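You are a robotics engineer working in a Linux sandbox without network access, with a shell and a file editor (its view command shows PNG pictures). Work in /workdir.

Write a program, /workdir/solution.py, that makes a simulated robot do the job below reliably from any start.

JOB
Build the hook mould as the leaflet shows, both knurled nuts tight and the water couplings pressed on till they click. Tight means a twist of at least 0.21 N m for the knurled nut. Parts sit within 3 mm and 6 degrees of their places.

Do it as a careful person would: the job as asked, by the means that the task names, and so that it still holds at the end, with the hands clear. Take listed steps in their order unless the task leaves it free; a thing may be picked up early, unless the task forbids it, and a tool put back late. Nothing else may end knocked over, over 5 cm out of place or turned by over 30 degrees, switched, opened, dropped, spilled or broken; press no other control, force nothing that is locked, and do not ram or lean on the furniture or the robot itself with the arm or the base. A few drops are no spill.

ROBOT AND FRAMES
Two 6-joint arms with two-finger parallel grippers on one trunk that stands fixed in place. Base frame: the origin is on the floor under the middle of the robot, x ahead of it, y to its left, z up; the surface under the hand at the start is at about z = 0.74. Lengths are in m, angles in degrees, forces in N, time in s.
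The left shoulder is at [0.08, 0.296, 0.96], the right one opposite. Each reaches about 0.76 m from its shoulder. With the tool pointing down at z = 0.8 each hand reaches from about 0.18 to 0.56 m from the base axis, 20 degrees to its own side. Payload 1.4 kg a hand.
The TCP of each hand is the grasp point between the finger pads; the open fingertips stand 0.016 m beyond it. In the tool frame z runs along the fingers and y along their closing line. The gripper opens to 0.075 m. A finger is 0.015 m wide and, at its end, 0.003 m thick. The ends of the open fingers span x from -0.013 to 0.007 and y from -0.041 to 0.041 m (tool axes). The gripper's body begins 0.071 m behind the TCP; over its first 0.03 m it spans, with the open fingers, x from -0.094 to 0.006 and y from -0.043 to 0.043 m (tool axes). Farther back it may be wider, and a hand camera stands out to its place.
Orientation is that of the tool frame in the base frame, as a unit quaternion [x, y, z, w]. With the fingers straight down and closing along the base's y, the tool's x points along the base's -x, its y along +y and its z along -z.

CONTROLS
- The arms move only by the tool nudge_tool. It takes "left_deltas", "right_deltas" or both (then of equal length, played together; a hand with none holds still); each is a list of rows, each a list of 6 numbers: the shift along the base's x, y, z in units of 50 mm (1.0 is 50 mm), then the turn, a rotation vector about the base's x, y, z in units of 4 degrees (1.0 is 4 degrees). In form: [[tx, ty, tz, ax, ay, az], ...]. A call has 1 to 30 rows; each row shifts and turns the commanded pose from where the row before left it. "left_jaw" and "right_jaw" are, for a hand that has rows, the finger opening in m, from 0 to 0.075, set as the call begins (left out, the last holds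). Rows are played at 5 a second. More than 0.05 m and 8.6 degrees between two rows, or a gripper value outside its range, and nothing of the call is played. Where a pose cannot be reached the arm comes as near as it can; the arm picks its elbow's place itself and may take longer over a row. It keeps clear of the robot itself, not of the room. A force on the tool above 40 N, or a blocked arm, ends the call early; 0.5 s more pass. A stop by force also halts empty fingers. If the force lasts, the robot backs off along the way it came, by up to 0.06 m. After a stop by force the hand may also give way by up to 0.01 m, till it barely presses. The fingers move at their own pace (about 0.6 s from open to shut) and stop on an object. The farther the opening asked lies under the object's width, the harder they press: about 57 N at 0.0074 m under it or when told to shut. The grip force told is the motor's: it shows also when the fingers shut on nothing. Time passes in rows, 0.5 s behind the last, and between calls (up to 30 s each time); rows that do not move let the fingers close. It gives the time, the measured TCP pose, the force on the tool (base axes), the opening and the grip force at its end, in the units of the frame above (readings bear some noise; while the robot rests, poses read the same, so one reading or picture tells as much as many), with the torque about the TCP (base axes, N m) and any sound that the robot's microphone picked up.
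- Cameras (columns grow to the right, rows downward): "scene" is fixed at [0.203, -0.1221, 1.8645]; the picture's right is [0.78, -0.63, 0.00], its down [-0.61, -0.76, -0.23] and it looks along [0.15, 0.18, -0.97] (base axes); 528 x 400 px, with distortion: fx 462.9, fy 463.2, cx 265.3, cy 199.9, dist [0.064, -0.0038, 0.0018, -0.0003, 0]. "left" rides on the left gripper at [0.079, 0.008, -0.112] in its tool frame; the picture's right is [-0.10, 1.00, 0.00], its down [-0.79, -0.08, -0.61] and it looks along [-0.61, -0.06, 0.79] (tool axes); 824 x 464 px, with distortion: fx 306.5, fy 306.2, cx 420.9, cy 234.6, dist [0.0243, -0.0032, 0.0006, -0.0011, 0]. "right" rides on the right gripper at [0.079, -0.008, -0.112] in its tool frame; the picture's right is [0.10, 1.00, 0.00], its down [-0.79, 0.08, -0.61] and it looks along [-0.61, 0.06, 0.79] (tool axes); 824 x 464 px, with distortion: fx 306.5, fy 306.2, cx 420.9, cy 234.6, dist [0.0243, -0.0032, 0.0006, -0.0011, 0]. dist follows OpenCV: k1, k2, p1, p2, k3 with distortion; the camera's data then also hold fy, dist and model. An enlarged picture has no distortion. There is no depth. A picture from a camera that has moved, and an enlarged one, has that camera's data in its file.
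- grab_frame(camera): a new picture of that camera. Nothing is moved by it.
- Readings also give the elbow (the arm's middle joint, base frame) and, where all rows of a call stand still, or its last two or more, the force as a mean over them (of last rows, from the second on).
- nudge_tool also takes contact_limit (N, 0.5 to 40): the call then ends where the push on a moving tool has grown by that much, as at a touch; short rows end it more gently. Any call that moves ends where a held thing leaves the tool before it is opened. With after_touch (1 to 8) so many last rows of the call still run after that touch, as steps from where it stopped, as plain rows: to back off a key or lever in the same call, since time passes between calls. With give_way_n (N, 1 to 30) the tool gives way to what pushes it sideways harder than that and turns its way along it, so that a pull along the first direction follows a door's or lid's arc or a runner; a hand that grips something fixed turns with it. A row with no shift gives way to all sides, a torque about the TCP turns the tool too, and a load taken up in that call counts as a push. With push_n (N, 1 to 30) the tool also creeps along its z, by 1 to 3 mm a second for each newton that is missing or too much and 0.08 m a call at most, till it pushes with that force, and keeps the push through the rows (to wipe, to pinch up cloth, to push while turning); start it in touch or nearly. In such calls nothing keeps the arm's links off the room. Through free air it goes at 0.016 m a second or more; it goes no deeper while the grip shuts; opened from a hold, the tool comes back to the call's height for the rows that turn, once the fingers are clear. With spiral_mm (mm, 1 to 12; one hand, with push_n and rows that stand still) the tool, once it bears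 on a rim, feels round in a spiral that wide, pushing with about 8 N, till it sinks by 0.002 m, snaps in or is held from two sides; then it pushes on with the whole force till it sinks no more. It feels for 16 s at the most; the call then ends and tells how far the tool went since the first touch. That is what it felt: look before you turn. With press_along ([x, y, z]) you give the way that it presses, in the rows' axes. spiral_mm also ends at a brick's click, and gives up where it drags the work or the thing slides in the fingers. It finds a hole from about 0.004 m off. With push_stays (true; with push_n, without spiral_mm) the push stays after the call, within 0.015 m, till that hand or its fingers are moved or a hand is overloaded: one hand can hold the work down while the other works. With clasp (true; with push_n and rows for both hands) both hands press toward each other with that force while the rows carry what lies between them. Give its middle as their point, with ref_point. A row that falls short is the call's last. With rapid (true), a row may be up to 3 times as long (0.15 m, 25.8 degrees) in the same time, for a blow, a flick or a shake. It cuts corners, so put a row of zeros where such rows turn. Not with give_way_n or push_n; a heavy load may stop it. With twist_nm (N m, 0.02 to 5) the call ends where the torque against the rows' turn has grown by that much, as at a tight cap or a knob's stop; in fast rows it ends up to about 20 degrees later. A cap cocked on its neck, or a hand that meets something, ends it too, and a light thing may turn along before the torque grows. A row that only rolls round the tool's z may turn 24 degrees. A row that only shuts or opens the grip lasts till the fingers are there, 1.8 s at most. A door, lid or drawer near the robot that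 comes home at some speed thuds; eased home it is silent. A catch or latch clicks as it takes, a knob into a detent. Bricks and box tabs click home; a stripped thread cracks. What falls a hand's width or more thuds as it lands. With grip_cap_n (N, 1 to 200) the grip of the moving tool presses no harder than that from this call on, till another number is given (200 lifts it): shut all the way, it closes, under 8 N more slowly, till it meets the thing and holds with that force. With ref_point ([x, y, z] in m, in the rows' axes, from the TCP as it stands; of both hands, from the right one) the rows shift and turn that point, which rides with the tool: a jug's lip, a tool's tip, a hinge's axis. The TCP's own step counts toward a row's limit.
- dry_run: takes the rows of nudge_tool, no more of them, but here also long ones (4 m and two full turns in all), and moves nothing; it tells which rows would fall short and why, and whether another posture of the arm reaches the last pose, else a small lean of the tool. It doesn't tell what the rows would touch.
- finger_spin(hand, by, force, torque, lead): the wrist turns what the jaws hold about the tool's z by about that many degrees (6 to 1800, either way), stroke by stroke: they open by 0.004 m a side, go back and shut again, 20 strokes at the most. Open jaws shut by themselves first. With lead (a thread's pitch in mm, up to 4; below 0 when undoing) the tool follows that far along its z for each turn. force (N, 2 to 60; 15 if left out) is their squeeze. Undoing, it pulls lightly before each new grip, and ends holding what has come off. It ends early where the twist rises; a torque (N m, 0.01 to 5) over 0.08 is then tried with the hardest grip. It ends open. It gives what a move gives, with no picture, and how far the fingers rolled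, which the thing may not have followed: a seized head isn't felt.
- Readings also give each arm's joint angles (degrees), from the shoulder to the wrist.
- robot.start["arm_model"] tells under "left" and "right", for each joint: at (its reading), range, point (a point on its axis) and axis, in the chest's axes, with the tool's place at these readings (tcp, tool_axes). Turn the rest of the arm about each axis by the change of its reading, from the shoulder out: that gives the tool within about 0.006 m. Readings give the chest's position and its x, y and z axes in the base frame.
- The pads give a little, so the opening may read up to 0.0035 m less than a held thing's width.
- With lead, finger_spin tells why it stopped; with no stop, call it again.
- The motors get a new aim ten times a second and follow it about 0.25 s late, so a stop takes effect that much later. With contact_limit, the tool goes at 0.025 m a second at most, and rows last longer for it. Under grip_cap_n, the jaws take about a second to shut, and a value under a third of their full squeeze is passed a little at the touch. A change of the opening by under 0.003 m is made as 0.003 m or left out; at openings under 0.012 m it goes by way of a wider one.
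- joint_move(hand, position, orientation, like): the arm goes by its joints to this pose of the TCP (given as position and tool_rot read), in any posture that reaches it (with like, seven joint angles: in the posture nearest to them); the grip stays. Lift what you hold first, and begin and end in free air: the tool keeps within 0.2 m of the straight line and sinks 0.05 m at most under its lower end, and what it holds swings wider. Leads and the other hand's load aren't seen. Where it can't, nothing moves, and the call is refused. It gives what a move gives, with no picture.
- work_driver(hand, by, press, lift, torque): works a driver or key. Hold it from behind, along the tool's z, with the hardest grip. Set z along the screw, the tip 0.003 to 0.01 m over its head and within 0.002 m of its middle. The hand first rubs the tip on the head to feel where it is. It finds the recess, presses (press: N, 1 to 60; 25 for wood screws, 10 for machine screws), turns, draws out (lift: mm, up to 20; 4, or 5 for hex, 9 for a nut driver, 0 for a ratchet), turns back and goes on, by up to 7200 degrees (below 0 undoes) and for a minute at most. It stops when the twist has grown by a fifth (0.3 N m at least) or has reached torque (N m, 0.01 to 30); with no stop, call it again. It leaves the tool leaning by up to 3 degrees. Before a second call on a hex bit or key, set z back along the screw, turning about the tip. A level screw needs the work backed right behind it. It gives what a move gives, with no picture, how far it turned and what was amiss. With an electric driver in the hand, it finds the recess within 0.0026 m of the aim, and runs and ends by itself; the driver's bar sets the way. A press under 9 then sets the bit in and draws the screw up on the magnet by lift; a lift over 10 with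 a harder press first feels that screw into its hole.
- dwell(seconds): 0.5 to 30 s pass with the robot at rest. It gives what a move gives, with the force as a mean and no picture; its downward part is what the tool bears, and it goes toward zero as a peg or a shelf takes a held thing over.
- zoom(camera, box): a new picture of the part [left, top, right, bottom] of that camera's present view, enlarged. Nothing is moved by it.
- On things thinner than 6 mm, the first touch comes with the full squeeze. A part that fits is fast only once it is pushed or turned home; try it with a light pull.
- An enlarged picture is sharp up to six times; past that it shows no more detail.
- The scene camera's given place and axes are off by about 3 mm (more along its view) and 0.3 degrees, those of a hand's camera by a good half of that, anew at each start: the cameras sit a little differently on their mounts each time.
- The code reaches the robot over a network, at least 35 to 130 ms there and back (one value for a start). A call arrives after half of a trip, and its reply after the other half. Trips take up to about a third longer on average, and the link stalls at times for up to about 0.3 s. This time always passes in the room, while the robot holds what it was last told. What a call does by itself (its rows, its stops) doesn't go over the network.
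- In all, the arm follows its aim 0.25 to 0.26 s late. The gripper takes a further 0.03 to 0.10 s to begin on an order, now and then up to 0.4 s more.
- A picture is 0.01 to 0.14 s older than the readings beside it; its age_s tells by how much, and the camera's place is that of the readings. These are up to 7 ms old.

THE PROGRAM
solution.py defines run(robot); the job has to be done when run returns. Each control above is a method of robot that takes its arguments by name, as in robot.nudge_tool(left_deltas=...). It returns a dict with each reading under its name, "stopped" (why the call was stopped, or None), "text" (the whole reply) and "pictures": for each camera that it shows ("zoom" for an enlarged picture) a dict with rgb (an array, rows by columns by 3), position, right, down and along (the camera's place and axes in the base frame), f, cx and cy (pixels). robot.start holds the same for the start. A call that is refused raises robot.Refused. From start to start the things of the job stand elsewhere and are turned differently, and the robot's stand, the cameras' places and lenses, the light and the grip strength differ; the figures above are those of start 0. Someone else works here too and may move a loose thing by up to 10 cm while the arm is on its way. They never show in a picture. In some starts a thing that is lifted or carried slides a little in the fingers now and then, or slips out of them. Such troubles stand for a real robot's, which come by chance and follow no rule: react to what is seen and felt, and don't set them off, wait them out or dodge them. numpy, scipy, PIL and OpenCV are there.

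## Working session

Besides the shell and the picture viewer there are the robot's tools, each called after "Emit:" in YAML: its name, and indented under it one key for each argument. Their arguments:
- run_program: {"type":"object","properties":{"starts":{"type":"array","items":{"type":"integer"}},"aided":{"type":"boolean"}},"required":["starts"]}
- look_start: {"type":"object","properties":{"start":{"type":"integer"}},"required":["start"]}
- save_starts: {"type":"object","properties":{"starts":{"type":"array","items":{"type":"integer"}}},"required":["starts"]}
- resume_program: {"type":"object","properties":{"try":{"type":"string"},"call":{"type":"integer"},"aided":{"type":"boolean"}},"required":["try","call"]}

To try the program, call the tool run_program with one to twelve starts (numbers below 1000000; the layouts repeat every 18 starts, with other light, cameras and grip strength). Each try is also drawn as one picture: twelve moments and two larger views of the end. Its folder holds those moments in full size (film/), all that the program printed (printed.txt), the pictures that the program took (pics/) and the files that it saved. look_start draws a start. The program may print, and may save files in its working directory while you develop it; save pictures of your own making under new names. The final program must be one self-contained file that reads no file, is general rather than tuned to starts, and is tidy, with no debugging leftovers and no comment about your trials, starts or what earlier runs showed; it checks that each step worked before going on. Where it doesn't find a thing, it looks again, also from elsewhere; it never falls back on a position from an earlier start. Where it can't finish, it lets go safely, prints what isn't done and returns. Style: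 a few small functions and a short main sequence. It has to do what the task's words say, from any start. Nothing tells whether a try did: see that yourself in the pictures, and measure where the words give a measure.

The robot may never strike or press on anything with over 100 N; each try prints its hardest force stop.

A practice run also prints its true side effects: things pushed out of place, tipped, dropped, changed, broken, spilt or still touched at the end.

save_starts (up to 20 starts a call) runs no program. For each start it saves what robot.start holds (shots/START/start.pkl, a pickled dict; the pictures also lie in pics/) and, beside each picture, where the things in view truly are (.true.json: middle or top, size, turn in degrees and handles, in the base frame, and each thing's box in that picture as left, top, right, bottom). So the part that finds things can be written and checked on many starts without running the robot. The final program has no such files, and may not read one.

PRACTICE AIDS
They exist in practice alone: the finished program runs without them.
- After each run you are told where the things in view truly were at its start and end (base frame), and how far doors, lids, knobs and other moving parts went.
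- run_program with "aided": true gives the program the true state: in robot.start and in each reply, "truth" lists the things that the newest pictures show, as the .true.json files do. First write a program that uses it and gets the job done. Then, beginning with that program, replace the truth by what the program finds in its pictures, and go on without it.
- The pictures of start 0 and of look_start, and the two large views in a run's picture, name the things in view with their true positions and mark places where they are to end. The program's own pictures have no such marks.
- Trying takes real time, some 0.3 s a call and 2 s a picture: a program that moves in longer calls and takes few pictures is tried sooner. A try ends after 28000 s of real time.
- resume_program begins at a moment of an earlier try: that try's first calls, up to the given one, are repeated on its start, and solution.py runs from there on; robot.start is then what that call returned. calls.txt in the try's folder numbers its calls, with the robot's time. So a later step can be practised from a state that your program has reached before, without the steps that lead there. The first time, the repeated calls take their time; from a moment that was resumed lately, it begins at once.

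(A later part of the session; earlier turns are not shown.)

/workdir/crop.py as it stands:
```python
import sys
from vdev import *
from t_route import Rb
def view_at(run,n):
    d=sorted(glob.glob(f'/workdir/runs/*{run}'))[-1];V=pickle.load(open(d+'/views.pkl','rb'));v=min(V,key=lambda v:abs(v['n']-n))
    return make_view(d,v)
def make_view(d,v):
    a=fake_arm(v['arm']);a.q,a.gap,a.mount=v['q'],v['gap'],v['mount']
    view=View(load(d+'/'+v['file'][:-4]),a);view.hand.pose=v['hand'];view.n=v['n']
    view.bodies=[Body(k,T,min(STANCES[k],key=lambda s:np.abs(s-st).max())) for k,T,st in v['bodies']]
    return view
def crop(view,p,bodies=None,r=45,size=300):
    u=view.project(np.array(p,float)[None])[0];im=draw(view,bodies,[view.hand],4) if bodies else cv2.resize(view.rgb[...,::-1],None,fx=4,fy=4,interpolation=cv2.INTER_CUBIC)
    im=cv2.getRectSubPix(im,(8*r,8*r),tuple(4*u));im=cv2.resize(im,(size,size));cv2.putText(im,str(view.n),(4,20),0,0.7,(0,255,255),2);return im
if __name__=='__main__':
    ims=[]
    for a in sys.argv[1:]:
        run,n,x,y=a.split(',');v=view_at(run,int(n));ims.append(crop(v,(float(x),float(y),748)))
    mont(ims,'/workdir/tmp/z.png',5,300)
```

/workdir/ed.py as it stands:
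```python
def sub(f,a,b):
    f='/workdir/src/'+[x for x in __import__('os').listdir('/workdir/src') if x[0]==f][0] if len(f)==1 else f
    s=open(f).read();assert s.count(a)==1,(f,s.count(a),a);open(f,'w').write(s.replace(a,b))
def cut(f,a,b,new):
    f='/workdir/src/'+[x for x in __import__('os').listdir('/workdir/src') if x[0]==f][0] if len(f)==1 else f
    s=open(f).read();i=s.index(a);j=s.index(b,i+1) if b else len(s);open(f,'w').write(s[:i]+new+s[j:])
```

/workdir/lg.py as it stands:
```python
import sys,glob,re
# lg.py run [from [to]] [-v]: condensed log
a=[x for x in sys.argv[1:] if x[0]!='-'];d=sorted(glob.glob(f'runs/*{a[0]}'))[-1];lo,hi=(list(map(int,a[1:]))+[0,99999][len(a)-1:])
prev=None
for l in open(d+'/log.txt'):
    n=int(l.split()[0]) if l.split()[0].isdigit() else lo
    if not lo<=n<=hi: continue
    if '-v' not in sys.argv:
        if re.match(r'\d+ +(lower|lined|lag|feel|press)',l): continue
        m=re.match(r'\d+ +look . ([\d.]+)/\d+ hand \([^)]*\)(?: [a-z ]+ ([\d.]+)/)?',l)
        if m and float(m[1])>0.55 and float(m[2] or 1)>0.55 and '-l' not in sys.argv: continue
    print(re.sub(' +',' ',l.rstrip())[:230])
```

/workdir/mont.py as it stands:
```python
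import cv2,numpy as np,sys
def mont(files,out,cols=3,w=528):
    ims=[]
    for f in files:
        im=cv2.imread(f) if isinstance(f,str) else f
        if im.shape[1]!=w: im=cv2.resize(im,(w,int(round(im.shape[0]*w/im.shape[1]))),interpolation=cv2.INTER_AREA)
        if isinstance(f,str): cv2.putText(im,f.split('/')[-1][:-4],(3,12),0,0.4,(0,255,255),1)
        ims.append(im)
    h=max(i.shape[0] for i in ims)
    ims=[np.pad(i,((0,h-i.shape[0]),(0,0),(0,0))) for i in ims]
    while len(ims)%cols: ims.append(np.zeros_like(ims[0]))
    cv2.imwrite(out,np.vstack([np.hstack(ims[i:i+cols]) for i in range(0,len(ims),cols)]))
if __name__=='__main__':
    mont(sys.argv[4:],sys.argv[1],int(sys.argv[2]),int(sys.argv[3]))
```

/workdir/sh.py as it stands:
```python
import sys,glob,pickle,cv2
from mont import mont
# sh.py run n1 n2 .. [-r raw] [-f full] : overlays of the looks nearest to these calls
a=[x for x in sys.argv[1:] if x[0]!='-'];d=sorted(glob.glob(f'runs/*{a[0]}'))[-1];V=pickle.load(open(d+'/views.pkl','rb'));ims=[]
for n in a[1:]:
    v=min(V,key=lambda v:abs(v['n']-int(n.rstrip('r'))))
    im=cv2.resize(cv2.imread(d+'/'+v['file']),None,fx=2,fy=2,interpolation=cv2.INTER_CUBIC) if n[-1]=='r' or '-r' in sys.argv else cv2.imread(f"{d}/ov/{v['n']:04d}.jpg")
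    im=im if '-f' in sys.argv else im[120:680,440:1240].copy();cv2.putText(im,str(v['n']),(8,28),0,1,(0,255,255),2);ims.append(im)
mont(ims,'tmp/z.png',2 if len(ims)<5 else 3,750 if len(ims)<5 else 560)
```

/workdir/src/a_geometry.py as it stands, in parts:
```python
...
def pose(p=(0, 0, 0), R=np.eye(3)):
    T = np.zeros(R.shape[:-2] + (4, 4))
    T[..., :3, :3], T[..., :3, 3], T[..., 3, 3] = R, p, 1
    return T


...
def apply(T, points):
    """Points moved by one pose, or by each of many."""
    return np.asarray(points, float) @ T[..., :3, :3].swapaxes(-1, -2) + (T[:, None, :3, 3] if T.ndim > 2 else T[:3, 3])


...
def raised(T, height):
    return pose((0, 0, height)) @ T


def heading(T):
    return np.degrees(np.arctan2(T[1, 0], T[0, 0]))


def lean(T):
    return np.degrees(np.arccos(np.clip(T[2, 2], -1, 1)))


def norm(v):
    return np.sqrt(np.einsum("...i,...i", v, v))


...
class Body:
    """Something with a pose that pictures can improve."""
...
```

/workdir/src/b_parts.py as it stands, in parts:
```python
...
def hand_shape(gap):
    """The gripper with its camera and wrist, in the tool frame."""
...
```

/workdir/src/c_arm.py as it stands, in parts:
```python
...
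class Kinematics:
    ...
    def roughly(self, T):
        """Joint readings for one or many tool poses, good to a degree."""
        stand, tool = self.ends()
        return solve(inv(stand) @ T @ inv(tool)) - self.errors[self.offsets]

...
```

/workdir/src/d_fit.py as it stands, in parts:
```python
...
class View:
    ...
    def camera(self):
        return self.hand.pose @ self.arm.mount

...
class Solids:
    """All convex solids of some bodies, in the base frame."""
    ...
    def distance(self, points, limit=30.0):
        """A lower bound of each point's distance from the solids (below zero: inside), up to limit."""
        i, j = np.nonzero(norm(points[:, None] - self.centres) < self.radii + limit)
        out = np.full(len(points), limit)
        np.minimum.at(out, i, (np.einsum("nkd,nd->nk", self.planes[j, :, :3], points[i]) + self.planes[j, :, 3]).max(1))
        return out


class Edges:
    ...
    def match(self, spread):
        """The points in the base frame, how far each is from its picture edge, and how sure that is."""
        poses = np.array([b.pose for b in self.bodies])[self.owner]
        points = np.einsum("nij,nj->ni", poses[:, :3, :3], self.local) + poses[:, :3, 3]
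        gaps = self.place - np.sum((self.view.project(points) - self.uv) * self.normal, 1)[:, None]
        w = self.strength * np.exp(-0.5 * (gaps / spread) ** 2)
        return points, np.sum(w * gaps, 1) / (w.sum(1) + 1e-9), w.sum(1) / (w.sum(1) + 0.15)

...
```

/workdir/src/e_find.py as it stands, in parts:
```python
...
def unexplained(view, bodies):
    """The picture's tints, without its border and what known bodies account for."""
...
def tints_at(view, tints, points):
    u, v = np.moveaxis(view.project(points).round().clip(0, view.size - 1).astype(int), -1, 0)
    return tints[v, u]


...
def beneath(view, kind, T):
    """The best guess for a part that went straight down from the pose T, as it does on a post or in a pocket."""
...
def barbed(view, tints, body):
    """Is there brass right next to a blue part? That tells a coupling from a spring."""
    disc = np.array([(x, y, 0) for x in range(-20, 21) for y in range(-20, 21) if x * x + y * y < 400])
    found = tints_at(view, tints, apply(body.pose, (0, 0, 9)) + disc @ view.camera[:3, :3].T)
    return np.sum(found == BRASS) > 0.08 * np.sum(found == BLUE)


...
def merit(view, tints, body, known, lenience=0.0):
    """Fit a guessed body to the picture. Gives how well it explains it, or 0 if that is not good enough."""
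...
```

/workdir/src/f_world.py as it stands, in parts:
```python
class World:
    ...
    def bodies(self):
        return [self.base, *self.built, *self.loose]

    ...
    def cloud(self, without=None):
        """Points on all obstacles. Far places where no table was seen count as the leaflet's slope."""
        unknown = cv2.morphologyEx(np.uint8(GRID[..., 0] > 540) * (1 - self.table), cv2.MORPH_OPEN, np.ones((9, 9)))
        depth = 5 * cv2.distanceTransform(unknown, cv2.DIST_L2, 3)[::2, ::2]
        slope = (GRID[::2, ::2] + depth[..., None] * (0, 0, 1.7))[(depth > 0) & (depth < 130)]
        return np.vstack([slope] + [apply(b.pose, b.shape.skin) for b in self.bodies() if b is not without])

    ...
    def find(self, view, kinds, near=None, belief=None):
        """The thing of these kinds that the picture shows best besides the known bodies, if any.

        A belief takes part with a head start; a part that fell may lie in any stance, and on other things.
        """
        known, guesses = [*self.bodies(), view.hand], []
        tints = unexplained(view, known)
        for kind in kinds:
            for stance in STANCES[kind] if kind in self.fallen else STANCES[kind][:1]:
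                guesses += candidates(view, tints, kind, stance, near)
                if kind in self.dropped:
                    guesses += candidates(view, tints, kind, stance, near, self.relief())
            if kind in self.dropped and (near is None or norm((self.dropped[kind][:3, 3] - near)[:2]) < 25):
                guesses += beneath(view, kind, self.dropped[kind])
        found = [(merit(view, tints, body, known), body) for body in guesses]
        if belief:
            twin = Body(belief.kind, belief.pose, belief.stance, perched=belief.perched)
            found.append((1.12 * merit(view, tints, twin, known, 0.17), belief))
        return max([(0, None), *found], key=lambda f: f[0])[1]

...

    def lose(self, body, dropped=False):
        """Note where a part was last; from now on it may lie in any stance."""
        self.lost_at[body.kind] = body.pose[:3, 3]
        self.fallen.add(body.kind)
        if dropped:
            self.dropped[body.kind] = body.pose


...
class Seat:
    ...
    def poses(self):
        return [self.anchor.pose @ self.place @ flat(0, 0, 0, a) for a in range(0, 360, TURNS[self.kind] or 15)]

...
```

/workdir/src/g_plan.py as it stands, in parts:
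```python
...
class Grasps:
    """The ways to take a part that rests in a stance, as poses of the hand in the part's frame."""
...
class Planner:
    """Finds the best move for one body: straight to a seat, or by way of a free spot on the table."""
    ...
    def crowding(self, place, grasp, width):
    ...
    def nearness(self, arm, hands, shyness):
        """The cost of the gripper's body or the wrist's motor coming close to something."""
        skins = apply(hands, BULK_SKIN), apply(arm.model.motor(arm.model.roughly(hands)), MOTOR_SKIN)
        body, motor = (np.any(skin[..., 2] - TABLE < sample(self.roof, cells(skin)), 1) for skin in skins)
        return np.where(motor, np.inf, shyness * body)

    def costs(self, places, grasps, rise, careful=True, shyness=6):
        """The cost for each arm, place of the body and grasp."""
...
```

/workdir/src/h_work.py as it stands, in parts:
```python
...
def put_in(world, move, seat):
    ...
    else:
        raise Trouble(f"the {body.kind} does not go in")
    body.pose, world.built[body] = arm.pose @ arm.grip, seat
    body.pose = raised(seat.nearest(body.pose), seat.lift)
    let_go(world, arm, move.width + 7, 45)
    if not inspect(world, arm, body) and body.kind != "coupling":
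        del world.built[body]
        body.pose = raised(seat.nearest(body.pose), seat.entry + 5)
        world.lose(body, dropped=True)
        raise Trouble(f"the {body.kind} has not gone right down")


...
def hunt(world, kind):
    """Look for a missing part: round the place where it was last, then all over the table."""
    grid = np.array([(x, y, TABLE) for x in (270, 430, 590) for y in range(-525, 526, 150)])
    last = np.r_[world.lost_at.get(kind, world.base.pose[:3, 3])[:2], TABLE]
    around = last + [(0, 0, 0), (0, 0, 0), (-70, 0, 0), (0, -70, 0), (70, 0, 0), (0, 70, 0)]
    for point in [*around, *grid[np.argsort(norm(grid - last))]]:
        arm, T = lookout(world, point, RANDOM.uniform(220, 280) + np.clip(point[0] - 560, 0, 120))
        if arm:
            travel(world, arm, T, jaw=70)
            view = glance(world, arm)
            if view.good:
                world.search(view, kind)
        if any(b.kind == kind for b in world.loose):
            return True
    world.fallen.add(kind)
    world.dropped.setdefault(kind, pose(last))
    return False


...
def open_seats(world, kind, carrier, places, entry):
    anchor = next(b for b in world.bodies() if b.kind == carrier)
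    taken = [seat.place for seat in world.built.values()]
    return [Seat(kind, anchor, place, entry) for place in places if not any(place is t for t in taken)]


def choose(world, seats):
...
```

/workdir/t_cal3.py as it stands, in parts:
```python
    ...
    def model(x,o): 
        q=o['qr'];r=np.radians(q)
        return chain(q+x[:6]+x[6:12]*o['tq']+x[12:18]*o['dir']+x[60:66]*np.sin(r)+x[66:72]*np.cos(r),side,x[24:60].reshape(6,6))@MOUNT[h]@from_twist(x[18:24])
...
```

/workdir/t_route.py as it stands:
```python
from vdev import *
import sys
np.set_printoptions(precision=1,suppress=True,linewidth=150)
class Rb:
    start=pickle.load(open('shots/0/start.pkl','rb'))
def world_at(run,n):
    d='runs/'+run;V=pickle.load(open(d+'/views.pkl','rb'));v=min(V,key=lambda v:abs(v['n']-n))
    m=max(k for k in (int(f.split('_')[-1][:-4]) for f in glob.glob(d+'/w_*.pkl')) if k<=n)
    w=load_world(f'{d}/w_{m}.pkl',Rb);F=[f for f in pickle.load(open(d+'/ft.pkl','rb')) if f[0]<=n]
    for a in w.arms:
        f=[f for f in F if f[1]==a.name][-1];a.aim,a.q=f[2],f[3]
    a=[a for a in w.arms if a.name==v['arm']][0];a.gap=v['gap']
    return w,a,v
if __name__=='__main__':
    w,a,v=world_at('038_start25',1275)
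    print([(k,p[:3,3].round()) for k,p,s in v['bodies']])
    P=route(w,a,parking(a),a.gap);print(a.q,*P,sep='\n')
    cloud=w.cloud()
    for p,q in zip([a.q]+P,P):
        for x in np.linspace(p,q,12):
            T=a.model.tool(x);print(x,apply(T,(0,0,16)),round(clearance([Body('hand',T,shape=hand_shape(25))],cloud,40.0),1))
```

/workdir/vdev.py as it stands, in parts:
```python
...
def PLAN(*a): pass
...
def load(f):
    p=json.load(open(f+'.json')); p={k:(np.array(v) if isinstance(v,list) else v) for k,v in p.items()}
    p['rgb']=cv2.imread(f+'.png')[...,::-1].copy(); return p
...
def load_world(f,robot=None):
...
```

```bash
cd /workdir && cat > t_f297.py <<'E'
from crop import *
import vdev
w=load_world('runs/050_start283/w_294.pkl',Rb)
print('base',w.base.pose[:3,3],heading(w.base.pose),'dropped',w.dropped['spring'][:3,3],lean(w.dropped['spring']),[(b.kind,b.pose[:3,3].round()) for b in w.built if b.kind=='spring'])
seat=open_seats(w,*STEPS[2])[0];print('seat',seat.poses()[0][:3,3])
V=pickle.load(open('runs/050_start283/views.pkl','rb'));print([v['n'] for v in V if 290<v['n']<320])
ims=[]
for n in (297,299,301,303,305,307):
    v=view_at('050_start283',n);b=Body('spring',seat.poses()[0],perched=True)
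    vdev.FOUND=lambda view,kind,share,seen,colour,bare,body: print(n,kind,round(share,2),round(seen),round(colour,2),round(bare,2),body.pose[:3,3].round(0),round(lean(body.pose)))
    known=[*w.bodies(),v.hand];t=unexplained(v,known)
    ims.append(crop(v,b.pose[:3,3],None));ims.append(crop(v,b.pose[:3,3],[*w.bodies(),b]))
    print(' merit',merit(v,t,b,known),barbed(v,t,b))
mont(ims,'/workdir/tmp/z.png',6,230)
E
python t_f297.py; python lg.py 050_start289 520 575 -v | cut -c1-180 | head -50
```

```text
base [443.8  52.2 740. ] 75.1259661494944 dropped [423.5   0.2 779.4] 2.032480875688579 [('spring', array([457.,  99., 766.]))]
seat [431.3   4.9 766. ]
[297, 299, 301, 304, 306, 308, 310, 312, 314, 316, 319]
297 spring 0.81 30 0.6 0.42 [431.   6. 766.] 1
 merit 0 True
299 spring 0.8 31 0.69 0.43 [431.   6. 766.] 1
 merit 0 True
301 spring 0.77 26 0.61 0.45 [431.   5. 766.] 1
 merit 0 True
303 spring 0.71 22 0.64 0.46 [431.   4. 766.] 1
 merit 0 True
305 spring 0.71 22 0.64 0.46 [431.   4. 766.] 1
 merit 0 True
307 spring 0.78 25 0.77 0.47 [432.   4. 767.] 0
 merit 0 True
520 look r 0.75/487 hand (-0.6 -0.1 0.2 0.0 0.0 -0.1) insert 0.80/175 true(1.6 -0.2 0.2 0.1 0.0)
523 look r 0.73/461 hand (-0.2 -0.0 0.4 -0.0 -0.0 -0.0) insert 0.78/186 true(1.3 0.1 0.2 -0.1 0.0)
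527 feel 0.78 [np.float64(0.78)] (-0.1 0.0 0.3 -0.1 -0.5 0.0)
527 look r 0.73/1037 hand (2.4 -0.5 0.6 -0.1 0.4 -0.0) insert 0.78/187 true(0.2 -0.1 -0.1 -0.3 -0.1)
530 feel 0.78 [np.float64(0.76)] (0.0 -0.0 -0.2 -0.1 -0.5 0.0)
530 look r 0.69/1069 hand (0.6 -0.4 -0.0 0.0 -0.0 0.0) insert 0.76/187 true(0.5 0.1 -0.1 -0.0 -0.4) insert:0.38
530 lined 25.50 (0.3 24.3)
537 feel 0.76 [np.float64(0.76)] (-0.0 0.0 0.2 -0.0 0.3 -0.0)
537 look r 0.69/1064 hand (0.0 -0.2 -0.3 -0.0 0.0 -0.0) insert 0.76/187 true(0.8 0.4 -0.2 -0.1 0.7) insert:0.30
537 lined 17.50 (0.9 18.1)
541 feel 0.76 [np.float64(0.77)] (0.0 -0.0 -0.1 -0.0 0.1 -0.0)
541 look r 0.70/1060 hand (-0.5 0.5 0.2 -0.0 0.0 -0.1) insert 0.77/187 true(0.6 0.6 -0.0 -0.3 -0.1) insert:0.32
541 lined 17.50 (1.4 18.1)
545 lower 14.50 (1.0 16.4)
546 lower 11.50 (0.5 10.7)
547 lower 8.50 (0.4 8.8)
548 lower 0.50 (0.5 4.3)
549 lower -4 (0.5 4.1)
550 press 6.67 (1.6 1.7)
551 lag (0.1 2.8 1.5 -6.3 -0.9 -0.3) (33.2 52.9 65.4 65.8 -1.8 -53.6)
551 press 13.33 (1.2 -1.1)
552 ! nudge_tool stopped in row 17 (right hand): the force on the tool passed its limit at 41 N (the readings are from after the stop); the commanded pose is now the measured one
553 ended 0.19
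557 astray 0.52 0.68 (2.5 -0.1 0.7 0.6 0.4 0.2)
557 look r 0.72/1068 hand (2.6 -1.2 1.0 0.1 0.6 0.2) insert 0.76/145 true(0.3 0.7 -0.6 -0.7 -1.8) spacer:0.32
557 seated 0.76 1.91 (0.5 0.4 1.0 -1.1 -1.4 0.7)
557 MARK insert t=821 cpu=74
557 PLAN left insert (711.3 296.5) cost 17.61 w 55 tilt 54 to (298.1 74.7) stage 0>0 tilt 54
560 look l 0.68/167 hand (-0.4 -0.5 -1.5 0.1 0.2 -0.1) insert 0.72/167 true(-3.4 -6.1 0.2 0.5 0.0)
568 look l 0.48/227 hand (0.6 -0.4 -2.5 0.1 0.6 -0.2) insert 0.70/155 true(-3.8 -5.6 0.2 0.8 0.0) nut:0.08
```

View /workdir/tmp/z.png

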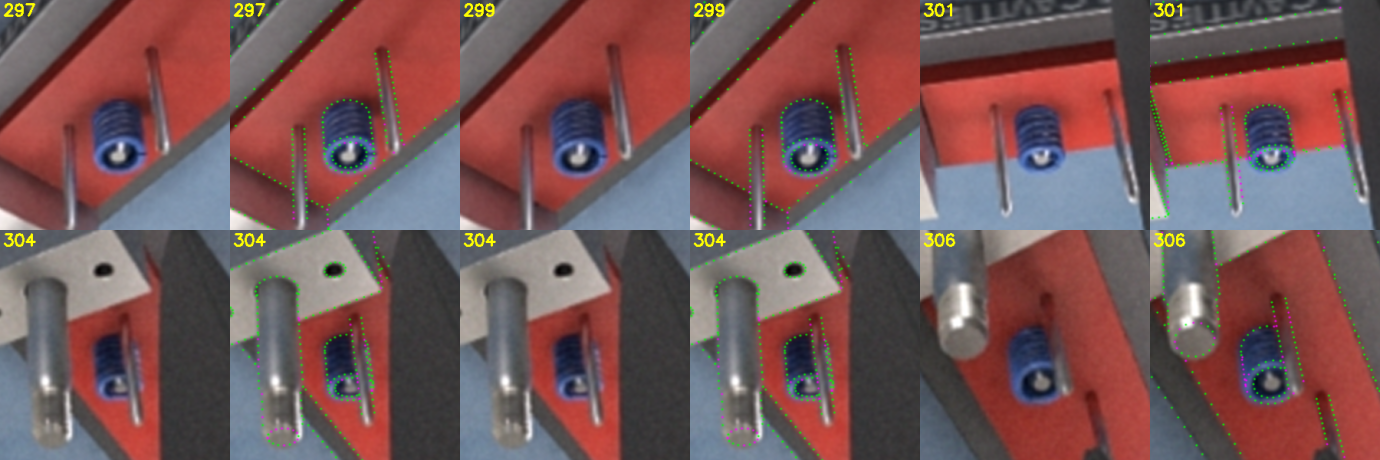

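```bash
cd /workdir && python lg.py 050_start274 295 375 | cut -c1-170 | head -24; echo; python lg.py 050_start280 225 335 | cut -c1-170 | head -30; echo; python lg.py 050_start287 392 470 | cut -c1-170 | head -24
```

```text
311 ! nudge_tool stopped in row 8 (left hand): the held thing left the tool; the commanded pose is now the measured one
311 PRINT stopped in row 8 (left hand): the held thing left the tool; the commanded pose is now the measured one
314 MARK pocket plate t=436 cpu=48
316 PLAN left pocket plate (616.1 423.0) cost 3.77 w 56 tilt 30 to (500.3 102.7) tilt 30
330 ! nudge_tool stopped in row 1 (left hand): the held thing left the tool; the commanded pose is now the measured one
330 PRINT stopped in row 1 (left hand): the held thing left the tool; the commanded pose is now the measured one
333 MARK pocket plate t=457 cpu=50
335 PLAN left pocket plate (610.0 421.0) cost 3.46 w 56 tilt 30 to (500.3 102.7) tilt 30
354 ! nudge_tool stopped in row 4 (left hand): the held thing left the tool; the commanded pose is now the measured one
354 PRINT stopped in row 4 (left hand): the held thing left the tool; the commanded pose is now the measured one
357 MARK pocket plate t=482 cpu=52
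359 PLAN left pocket plate (605.4 419.3) cost 3.29 w 56 tilt 30 to (500.3 102.7) tilt 30

228 ended 1.27
232 seated 0.68 2.00 (-0.0 -0.2 1.5 3.4 -0.5 0.0)
232 MARK spring t=316 cpu=44
232 PRINT there is no way to take the spring
232 MARK spring t=316 cpu=46
234 PLAN right spring (675.8 -25.9) cost 28.08 w 15.60 tilt 54 to (501.5 -9.5) tilt 54
236 PRINT the spring is harder to reach than it seemed
239 MARK spring t=331 cpu=49
239 PLAN right spring (677.4 -25.4) cost 36.15 w 15.60 tilt 54 to (501.5 -9.5) tilt 54
252 look r 0.65/358 hand (-1.1 -0.7 0.0 0.2 -0.2 -0.2) spring 0.52/46 true(0.6 0.7 2.6 0.0 1.0)
256 astray 0.54 0.64 (-0.0 1.1 4.3 -0.5 1.0 -0.2)
259 PRINT held up (0.0 3.5 1.4 3.8 -0.1 0.0) (0.0 0.6 1.1 -1.2 -0.2 0.3) 9.03 14.41
264 PRINT held up (0.2 4.1 2.2 7.0 -0.2 0.2) (-0.1 0.8 0.6 -0.0 -0.4 0.1) 16.23 19.93
266 look r 0.65/619 hand (-0.0 1.5 -0.1 -0.1 0.0 0.0) spring 0.50/45 true(-0.1 0.3 0.7 0.0 4.9)
268 PRINT held up (0.2 2.3 1.7 7.4 0.3 0.0) (0.1 1.0 0.2 1.0 -0.3 0.2) 16.50 21.00
270 look r 0.65/613 hand (-0.5 -1.6 0.3 0.1 -0.1 0.1) spring 0.50/45 true(-0.2 -0.0 0.8 0.0 6.3)
272 PRINT held up (0.2 2.5 2.3 6.5 0.1 0.3) (0.1 1.1 0.5 0.5 -0.3 0.1) 16.67 21.93
276 rub 0.80 16.85 -2.12
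282 ended -8.66
286 look r 0.64/724 hand (0.9 1.6 4.3 -0.2 0.9 -0.2) spring 0.36/42 true(-12.6 -3.5 0.6 0.0 0.0) spring:0.36
286 seated 0.36 0.00 (0.0 0.0 0.0 0.0 0.0 0.0)
288 look r 0.70/1183 hand (0.1 -0.3 0.6 -0.0 0.1 0.1) spring 0.41/29 true(-12.6 -3.5 0.6 0.0 0.0) spring:0.41
288 seated 0.41 0.00 (0.0 0.0 0.0 0.0 0.0 0.0)
291 look l 0.69/1320 hand (-1.1 0.6 -0.2 -0.0 0.1 -0.0) spring 0.33/28 true(-12.6 -3.5 0.6 0.0 0.0) spring:0.33
291 seated 0.33 0.00 (0.0 0.0 0.0 0.0 0.0 0.0)
291 PRINT the spring has not gone right down
294 MARK spring t=413 cpu=56
297 PLAN right spring (481.1 -20.5) cost 24.23 w 15.60 tilt 44 to (359.7 50.5) stage 90>90 tilt 20
299 PRINT the spring is not where it was
302 MARK spring t=434 cpu=61

394 seated 0.76 0.72 (-0.4 0.4 -0.1 -1.1 1.1 -0.1)
394 MARK insert t=589 cpu=58
394 PLAN right insert (202.6 -440.1) cost 15.97 w 55 tilt 10 to (305.0 -406.2) stage 0>0 tilt 10
397 look r 0.44/461 hand (-2.1 0.4 -1.4 -0.3 -0.5 -0.0) insert 0.23/156 true(4.9 2.7 0.2 -5.1 0.0) nut:0.33 insert:0.23
397 look r 0.44/461 hand (-2.0 -0.5 -1.8 -0.3 -0.6 -0.1) insert 0.23/155 true(4.9 2.7 0.2 -5.1 0.0) nut:0.33 insert:0.23
397 PRINT the insert is not where it was
400 MARK insert t=604 cpu=60
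402 PLAN right insert (203.9 -439.6) cost 15.82 w 62 tilt 10 to (274.5 -428.8) stage 0>0 tilt 10
403 ! nudge_tool None right hand out of reach, approached as far as the arm can: row 4 (row 4: the arm would meet the robot's body; short by 0.005 m and 8.0 degrees)
405 ! nudge_tool None right hand out of reach, approached as far as the arm can: row 1 (row 1: the arm would meet the robot's body; short by 0.003 m and 4.0 degrees)
407 ! nudge_tool None right hand out of reach, approached as far as the arm can: row 1 (row 1: the arm would meet the robot's body; short by 0.003 m and 4.0 degrees)
408 ! nudge_tool None right hand out of reach, approached as far as the arm can: row 1 (row 1: the arm would meet the robot's body; short by 0.003 m and 5.0 degrees)
409 ! nudge_tool None right hand out of reach, approached as far as the arm can: row 1 (row 1: the arm would meet the robot's body; short by 0.003 m and 5.0 degrees)
410 ! nudge_tool None right hand out of reach, approached as far as the arm can: row 1 (row 1: the arm would meet the robot's body; short by 0.004 m and 5.0 degrees)
411 ! nudge_tool None right hand out of reach, approached as far as the arm can: row 1 (row 1: the arm would meet the robot's body; short by 0.003 m and 5.0 degrees)
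412 ! nudge_tool None right hand out of reach, approached as far as the arm can: row 1 (row 1: the arm would meet the robot's body; short by 0.004 m and 5.0 degrees)
412 PRINT the fingers do not get round the insert
415 MARK insert t=624 cpu=63
415 PLAN right insert (204.4 -439.0) cost 17.98 w 62 tilt 10 to (368.9 -420.9) stage 0>0 tilt 10
416 ! nudge_tool None right hand out of reach, approached as far as the arm can: row 6 (row 6: the arm would meet the robot's body; short by 0.004 m and 6.0 degrees)
418 ! nudge_tool None right hand out of reach, approached as far as the arm can: row 1 (row 1: the arm would meet the robot's body; short by 0.004 m and 5.0 degrees)
419 ! nudge_tool None right hand out of reach, approached as far as the arm can: row 1 (row 1: the arm would meet the robot's body; short by 0.004 m and 5.0 degrees)
420 ! nudge_tool None right hand out of reach, approached as far as the arm can: row 1 (row 1: the arm would meet the robot's body; short by 0.004 m and 5.0 degrees)
421 ! nudge_tool None right hand out of reach, approached as far as the arm can: row 1 (row 1: the arm would meet the robot's body; short by 0.004 m and 5.0 degrees)
```

```bash
cd /workdir && cat > tmp/e3.py <<'E'
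import sys;sys.path.insert(0,'/workdir')
from ed import *
sub('e','''    found = tints_at(view, tints, apply(body.pose, (0, 0, 9)) + disc @ view.camera[:3, :3].T)
    return np.sum(found == BRASS) > 0.08 * np.sum(found == BLUE)
''','''    disc = apply(body.pose, (0, 0, 9)) + disc @ view.camera[:3, :3].T
    found, reddish = (tints_at(view, t, disc) for t in (tints, cv2.dilate(np.uint8(view.tints == RED), np.ones((7, 7)))))
    return np.sum((found == BRASS) > reddish) > 0.08 * np.sum(found == BLUE)
''')
sub('f','''            if kind in self.dropped and (near is None or norm((self.dropped[kind][:3, 3] - near)[:2]) < 25):
                guesses += beneath(view, kind, self.dropped[kind])
''','''            for T in self.dropped.get(kind, ()):
                if near is None or norm((T[:3, 3] - near)[:2]) < 25:
                    guesses += beneath(view, kind, T)
''')
sub('f','''    def lose(self, body, dropped=False):
        """Note where a part was last; from now on it may lie in any stance."""''','''    def lose(self, body, dropped=()):
        """Note where a part was last, and from which poses it may have dropped; it may now lie in any stance."""''')
sub('f','''            self.dropped[body.kind] = body.pose
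''','''            self.dropped[body.kind] = dropped
''')
sub('h','''        world.lose(body, dropped=True)
        raise''','''        world.lose(body, [body.pose])
        raise''')
sub('h','''        world.lose(body, dropped=True)
    clear''','''        world.lose(body, [body.pose, raised(move.goal, 20)])
    clear''')
sub('h','world.dropped.setdefault(kind, pose(last))','world.dropped.setdefault(kind, [])')
E
python tmp/e3.py && cat > t_f297.py <<'E'
from crop import *
import vdev
for n in (297,299,301,304,306,308):
    w=load_world('runs/050_start283/w_294.pkl',Rb)
    seat=open_seats(w,*STEPS[2])[0];w.dropped['spring']=[w.dropped['spring'],raised(seat.poses()[0],20)]
    v=view_at('050_start283',n);b=w.find(v,['spring'])
    print(n,b and (b.pose[:3,3].round(1),b.perched,round(b.share,2)))
    if n==297:
        w.loose.append(b);m,s=choose(w,[seat]);print(m.cost,m.arm.name,m.stance,180-lean(b.pose@m.grasp))
E
python t_f297.py
```

```text
297 (array([426.3,  13.5, 775.3]), True, np.float64(0.73))
5.174018248440082 right None 24.3023121462991
299 (array([430.8,   5.7, 766.5]), True, np.float64(0.8))
301 (array([430.8,   4.9, 766.3]), True, np.float64(0.76))
304 (array([431. ,   4.3, 766. ]), True, np.float64(0.72))
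306 (array([431.8,   3.6, 767.1]), True, np.float64(0.78))
308 (array([431.2,   4.7, 766.7]), True, np.float64(0.82))
```

```bash
cd /workdir && python - <<'E'
import glob,re,collections
for f in sorted(glob.glob('runs/050_*/log.txt')):
    kind=None;out=[];ended=[]
    for l in open(f):
        n=l.split()[0]
        m=re.match(r'\d+ PLAN \w+ (\w+)',l)
        if m: kind=m[1];ended=[]
        m=re.match(r'\d+\s+ended (\S+)',l)
        if m:
            ended.append(m[1])
            if len(ended)>1: out.append(f'{n}:{kind} retry{ended}')
        if 'held up' in l: out.append(f'{n}:{kind} HU')
        if 'shifted' in l: out.append(f'{n}:{kind} SHIFT')
        if 'short by' in l: out.append(f'{n}:short')
        m=re.match(r'\d+\s+seated (\S+) (\S+)',l)
        if m and (float(m[2])>2.8 or m[1]=='None' or float(m[1])<0.55): out.append(f'{n}:{kind} seat {m[1]} {m[2]}')
    out=[o for i,o in enumerate(out) if not(i and 'short' in o and 'short' in out[i-1])]
    print(f[5:17],*out,sep=' | ')
E
```

```text
050_start272 | 1012:nut HU
050_start273
050_start274
050_start275
050_start277
050_start279 | 1037:bush retry['12.66', '0.12'] | 1041:bush seat 0.49 0.20
050_start280 | 259:spring HU | 264:spring HU | 268:spring HU | 272:spring HU | 286:spring seat 0.36 0.00 | 288:spring seat 0.41 0.00 | 291:spring seat 0.33 0.00 | 370:spring retry['19.91', '19.19'] | 401:spring retry['19.91', '19.19', '4.59']
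050_start283
050_start284
050_start285 | 1149:ring retry['3.87', '2.57']
050_start287 | 403:short | 956:bush seat 0.54 0.46 | 1109:short
050_start289 | 332:spring retry['7.73', '0.79'] | 1375:coupling retry['10.73', '0.79']
```

```bash
cd /workdir && python lg.py 050_start272 995 1030 -v | cut -c1-170 | head -30; python lg.py 050_start284 935 1050 | cut -c1-170 | head -24
```

```text
995 stroke 6 gap 28.10 0.16 (-0.2 0.3 -0.6 0.7 0.6 1.3) (0.0 0.1 0.1)
996 stroke 8 gap 28.10 0.20 (-0.3 0.5 -0.9 1.1 0.4 1.6) (-0.0 0.4 0.1)
997 stroke 10 gap 28.10 0.19 (-0.3 0.4 -0.8 1.1 0.3 1.5) (-0.1 0.2 0.1)
998 stroke 12 gap 28.10 0.24 (-0.2 0.3 -0.7 1.3 0.2 1.9) (-0.1 0.1 0.1)
999 stroke 14 gap 28.10 0.22 (-0.3 -0.1 -0.2 0.8 -0.1 1.8) (0.1 0.1 0.1)
1000 stroke 16 gap 28.10 0.20 (-0.2 -0.1 -0.0 1.0 -0.2 1.6) (-0.2 -0.1 0.1)
1001 stroke 18 gap 28.10 0.22 (-0.1 -0.4 0.5 0.3 -0.4 1.8) (0.2 -0.1 0.1)
1002 stroke 20 gap 28.10 0.22 (0.0 -0.3 0.3 0.6 -0.4 1.8) (0.0 -0.2 0.2)
1003 stroke 22 gap 28.10 0.24 (0.1 -0.5 0.7 0.1 -0.5 1.9) (-0.0 0.3 0.1)
1004 stroke 24 gap 28.10 0.17 (0.2 -0.2 0.0 0.4 -0.6 1.4) (-0.1 -0.0 0.2)
1007 lag (2.1 0.3 0.0 0.8 -7.9 -1.7) (18.1 37.6 87.0 53.1 3.7 -110.0)
1008 swinging (-0.0 7.3 -3.6)
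1010 look r 0.68/748 hand (1.1 -0.2 -0.0 0.1 0.1 0.1) nut 0.71/70 true(20.1 210.6 -0.4 0.0 -1.2)
1010 nut 2 0.40
1012 PRINT held up (-0.2 1.2 -0.9 0.2 -0.4 0.1) (1.1 0.4 0.0 0.9 -4.9 -1.4) 10.23 -0.60
1013 PRINT the fingers do not get round a nut
1018 astray 0.37 0.58 (-5.1 -1.6 -0.2 0.2 -0.1 -0.5)
1018 look r 0.64/754 hand (-4.7 -1.0 -0.7 0.3 0.1 -0.4) nut 0.83/67 true(20.4 211.2 -0.5 0.0 -1.1) spacer:0.45 spacer:0.40
1018 nut 0 0.47
1024 stroke 2 gap 28.40 0.07 (-0.1 0.2 -0.5 0.5 -0.1 0.5) (-0.0 -0.2 0.1)
1025 stroke 4 gap 28.40 0.06 (-0.1 -0.2 0.2 -0.3 -0.1 0.5) (0.1 -0.6 0.1)
1026 stroke 6 gap 28.40 0.12 (-0.2 0.2 -0.6 0.3 -0.4 1.0) (0.2 0.1 0.2)
1027 stroke 8 gap 28.40 0.17 (-0.2 -0.0 -0.3 -0.1 -0.5 1.4) (-0.1 -0.1 0.1)
1028 stroke 10 gap 28.40 0.22 (-0.3 -0.1 -0.3 -0.2 -0.5 1.8) (-0.2 -0.5 0.2)
1029 stroke 12 gap 28.80 0.52 (-0.8 -0.3 0.0 -0.3 -0.8 4.3) (0.0 0.0 0.7)
939 look r 0.63/140 hand (-0.0 -0.3 0.1 0.1 0.1 0.0) bush 0.55/63 true(-1.1 2.1 0.0 0.0 0.0)
941 keys ['stopped', 'text', 'time_s', 'chest position', 'chest axes', 'heard', 'stopped in row 6 (right hand)', 'truth', 'pictures'] thud
941 ! nudge_tool stopped in row 6 (right hand): the held thing left the tool; the commanded pose is now the measured one heard: thud
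941 PRINT stopped in row 6 (right hand): the held thing left the tool; the commanded pose is now the measured one
944 MARK bush t=1472 cpu=107
946 PLAN right bush (405.7 -199.6) cost 16.17 w 22.00 tilt 0 to (397.1 -191.0) stage 180>180 tilt 0
954 look r 0.54/163 hand (-0.5 -0.1 -0.4 -0.0 -0.0 0.0) bush 0.46/49 true(-1.0 1.9 2.0 0.0 0.0)
958 look r 0.67/714 hand (-0.6 -0.1 0.2 0.0 -0.1 0.2) bush 0.51/50 true(-1.3 -0.1 1.0 0.0 0.3)
968 MARK bush t=1506 cpu=116
968 PLAN right bush (396.7 -190.5) cost 13.27 w 22.00 tilt 54 to (359.7 -234.4) stage 180>90 tilt 36
970 PRINT the bush is not where it was
973 MARK bush t=1521 cpu=124
973 PLAN right bush (399.7 -192.5) cost 16.18 w 22.00 tilt 0 to (390.3 -203.1) stage 180>180 tilt 0
975 astray 0.20 0.60 (1.7 0.8 -0.5 0.6 -0.1 -0.6)
982 look r 0.57/188 hand (-0.2 -0.4 0.1 0.0 0.1 -0.0) bush 0.50/58 true(-0.5 2.4 2.0 0.0 0.0) spacer:0.43
986 look r 0.62/238 hand (0.3 -1.1 -0.1 0.0 -0.1 0.2) bush 0.53/50 true(-1.2 -0.2 0.8 0.0 0.3) spacer:0.41
995 MARK bush t=1551 cpu=131
995 PLAN right bush (389.3 -203.2) cost 13.56 w 22.00 tilt 54 to (350.0 -210.3) stage 180>90 tilt 36
999 astray 0.20 0.49 (0.2 0.1 -1.8 0.3 0.4 -0.7)
999 astray 0.20 0.18 (78.7 -73.9 -107.4 14.8 0.1 10.5)
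999 look r 0.55/238 hand (0.6 -0.0 -0.6 -0.1 0.1 -0.2) bush 0.60/64 true(-1.6 2.0 2.0 0.0 0.0) base:0.37
1008 look r 0.55/182 hand (1.0 0.3 0.6 -0.1 -0.1 0.3) bush 0.67/58 true(0.8 -1.7 2.0 0.0 0.0)
1011 look r 0.64/273 hand (1.0 0.2 0.8 -0.1 0.0 -0.5) bush 0.44/60 true(0.1 1.7 -1.8 0.0 0.1) bush:0.44
1019 look r 0.63/317 hand (0.2 -0.4 0.1 0.0 -0.2 -0.3) bush 0.39/51 true(3.3 3.6 0.0 0.0 0.0) bush:0.39
```

```bash
cd /workdir && ls runs/050_start280/w_*.pkl | head -30 | tr '\n' ' '; cat > t_far.py <<'E'
from t_route import *
for run in ('050_start280','047_start262','044_start244'):
    fs=sorted(glob.glob(f'runs/{run}/w_*.pkl'),key=lambda f:int(f.split('_')[-1][:-4]))
    if not fs: continue
    f=[f for f in fs if sum(b.kind=='spring' for b in load_world(f,Rb).loose)==2][-1]
    w=load_world(f,Rb);b=max((b for b in w.loose if b.kind=='spring'),key=lambda b:b.pose[0,3]);P=b.pose
    seats=open_seats(w,*STEPS[2]);G=Grasps('spring',b.stance)
    print(f,P[:2,3],[a.model.errors[:2] for a in w.arms])
    for dx in (-10,-5,0,5,10,15,20):
        b.pose=pose((dx,0,0))@P;p=Planner(w,b,seats[0].poses(),38)
        c0=p.costs(b.pose[None],G,HOVER,False);c1=p.costs(b.pose[None],G,HOVER)
        a,_,n=np.unravel_index(c0.argmin(),c0.shape)
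        print(dx,c0.min((1,2)),c1.min((1,2)),w.arms[a].model.roughly(b.pose@G.pose[n]),round(180-lean(G.pose[n])))
E
python t_far.py; grep -h "PLAN.*spring" runs/047_start262/log.txt runs/044_start244/log.txt
```

```text
runs/050_start280/w_115.pkl runs/050_start280/w_1178.pkl runs/050_start280/w_1219.pkl runs/050_start280/w_1264.pkl runs/050_start280/w_1292.pkl runs/050_start280/w_1325.pkl runs/050_start280/w_1351.pkl runs/050_start280/w_136.pkl runs/050_start280/w_185.pkl runs/050_start280/w_232.pkl runs/050_start280/w_239.pkl runs/050_start280/w_28.pkl runs/050_start280/w_294.pkl runs/050_start280/w_302.pkl runs/050_start280/w_405.pkl runs/050_start280/w_424.pkl runs/050_start280/w_474.pkl runs/050_start280/w_525.pkl runs/050_start280/w_570.pkl runs/050_start280/w_622.pkl runs/050_start280/w_652.pkl runs/050_start280/w_692.pkl runs/050_start280/w_717.pkl runs/050_start280/w_72.pkl runs/050_start280/w_777.pkl runs/050_start280/w_824.pkl runs/050_start280/w_865.pkl runs/050_start280/w_185.pkl [675.2 -24.5] [array([-7.1, -6.2]), array([-16.6,  -7.3])]
-10 [3.  2.8] [ inf 25.7] [24.6 74.7 50.4  1.3 -6.8 -4.4] 54
-5 [3.5 3.1] [16.6 16. ] [24.4 76.3 47.   3.1 -7.  -4.5] 54
0 [5.1 3.5] [27.2 23. ] [24.2 78.1 43.3  5.  -7.2 -4.6] 54
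5 [11.8  5.1] [inf inf] [24.  80.1 39.1  7.2 -7.3 -4.7] 54
10 [ inf 11.1] [inf inf] [23.8 82.6 34.1  9.8 -7.5 -4.9] 54
15 [ inf 28.5] [ inf 37.7] [26.6 85.8 27.4 13.3  6.8  5.7] 54
20 [inf inf] [inf inf] [-21.9  91.3  15.1 110.8   8.   -6.5] 36
runs/047_start262/w_184.pkl [677.1 -16.4] [array([-2.9,  9.6]), array([-17.5,   8.5])]
-10 [3.1 2.7] [ inf 24.3] [24.6 74.5 51.   1.  -7.3 -5. ] 54
-5 [3.5 3. ] [16.5 16.7] [24.4 76.1 47.6  2.8 -7.4 -5.1] 54
0 [5.5 3.4] [27.2 22.8] [24.3 77.9 43.9  4.7 -7.6 -5.3] 54
5 [12.8  4.7] [inf inf] [27.  79.9 39.8  6.9  6.8  5.3] 54
10 [ inf 10.1] [inf inf] [26.8 82.3 34.9  9.4  6.6  5.2] 54
15 [ inf 25.8] [ inf 37.7] [26.6 85.4 28.4 12.8  6.4  5.1] 54
20 [inf inf] [inf inf] [-22.3  91.   15.  110.8   8.1  -6.9] 36
runs/044_start244/w_197.pkl [673.1 -17.2] [array([-5.7,  0.6]), array([-18.1,   1.8])]
-10 [2.8 2.7] [ inf 18.7] [27.5 73.6 52.2  0.1  5.6  5.1] 54
-5 [3.1 2.9] [inf 15.] [27.3 75.1 49.   1.8  5.5  5. ] 54
0 [3.6 3.2] [14.  25.5] [27.1 76.7 45.6  3.5  5.3  4.8] 54
5 [5.7 3.8] [22.1  inf] [26.9 78.6 41.7  5.5  5.1  4.7] 54
10 [13.3  6.9] [inf inf] [26.7 80.8 37.2  7.8  5.   4.6] 54
15 [ inf 16.2] [inf 33.] [26.5 83.5 31.7 10.7  4.8  4.5] 54
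20 [inf inf] [inf inf] [-22.2  91.6  14.7 110.5   8.5  -8.1] 36
184 PLAN right spring (425.0 95.0) cost 3.83 w 15.60 tilt 20 to (504.5 -96.9)  tilt 20
225 PLAN right spring (673.1 -15.8) cost 21.71 w 15.60 tilt 54 to (503.9 1.1)  tilt 54
197 PLAN right spring (419.6 95.8) cost 3.24 w 15.60 tilt 20 to (502.2 -99.6)  tilt 20
244 PLAN left spring (667.2 -16.6) cost 13.24 w 15.60 tilt 54 to (500.4 -1.6)  tilt 54
```

```bash
cd /workdir && cat > t_far2.py <<'E'
from t_route import *
w=load_world('runs/050_start280/w_185.pkl',Rb);b=max((b for b in w.loose if b.kind=='spring'),key=lambda b:b.pose[0,3]);P=b.pose
seats=open_seats(w,*STEPS[2]);G=Grasps('spring',b.stance)
print([(x.kind,x.pose[:2,3].round()) for x in w.loose if norm(x.pose[:2,3]-P[:2,3])<300])
for dx in (0,5):
    b.pose=pose((dx,0,0))@P;p=Planner(w,b,seats[0].poses(),38)
    c0=p.costs(b.pose[None],G,HOVER,False)
    for k in np.argsort(c0,axis=None)[:9]:
        a,_,n=np.unravel_index(k,c0.shape);H=b.pose@G.pose[n];arm=w.arms[a]
        hand=Body('hand',H,shape=hand_shape(24));d=Solids([hand]).distance(p.cloud,10);i=d.argmin()
        print(dx,arm.name,round(c0[a,0,n],1),'tilt',round(180-lean(H)),'yaw',round(heading(H)),'near',p.nearness(arm,H[None],6),'crowd',round(p.crowding(b.pose,G.pose[n],15.6),1),'closest',d[i].round(1),p.cloud[i])
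E
python t_far2.py; python sh.py 050_start280 236 252 >/dev/null 2>&1
```

```text
[('insert', array([511., 131.])), ('bush', array([400.,  22.])), ('spring', array([422.,  81.])), ('pocket plate', array([624., 231.])), ('spring', array([675., -24.])), ('coupling', array([511., 212.]))]
0 right 3.5 tilt 54 yaw -149 near [6.] crowd inf closest -5 [527.9 -97.9 766.3]
0 right 3.5 tilt 54 yaw -164 near [6.] crowd inf closest -8 [525.6 -81.4 766.3]
0 left 5.1 tilt 54 yaw 151 near [6.] crowd inf closest -9 [528.5  44.2 769.1]
0 left 12.0 tilt 54 yaw 166 near [6.] crowd inf closest -8 [522.   15.1 766.3]
0 right 16.8 tilt 54 yaw -134 near [6.] crowd 0.2 closest 3 [ 543.6 -126.1  755.8]
0 right 20.8 tilt 54 yaw -179 near [6.] crowd inf closest -8 [515.8 -15.6 766.3]
0 left 21.2 tilt 54 yaw 136 near [6.] crowd 0.1 closest 3 [540.   72.3 755.7]
0 right inf tilt 54 yaw 166 near [6.] crowd inf closest -8 [522.   15.1 766.3]
0 right inf tilt 54 yaw -14 near [inf] crowd inf closest -5 [800.  -40.  829.3]
5 right 5.1 tilt 54 yaw -149 near [6.] crowd inf closest -2 [527.9 -97.9 766.3]
5 right 5.3 tilt 54 yaw -164 near [6.] crowd inf closest -7 [524.7 -55.3 766.3]
5 left 11.8 tilt 54 yaw 151 near [6.] crowd inf closest -6 [528.5  44.2 769.1]
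5 right inf tilt 54 yaw 166 near [6.] crowd inf closest -8 [526.   10.5 766.2]
5 right inf tilt 54 yaw -14 near [inf] crowd inf closest -7 [800.  -50.  829.3]
5 right inf tilt 54 yaw -179 near [6.] crowd inf closest -8 [521.  -41.1 766.3]
5 right inf tilt 54 yaw 1 near [6.] crowd inf closest -6 [800.  -30.  829.3]
5 right inf tilt 54 yaw 16 near [6.] crowd inf closest -11 [800.    0.  821.2]
5 right inf tilt 54 yaw 31 near [inf] crowd 0.2 closest 3 [810.   30.  772.5]
```

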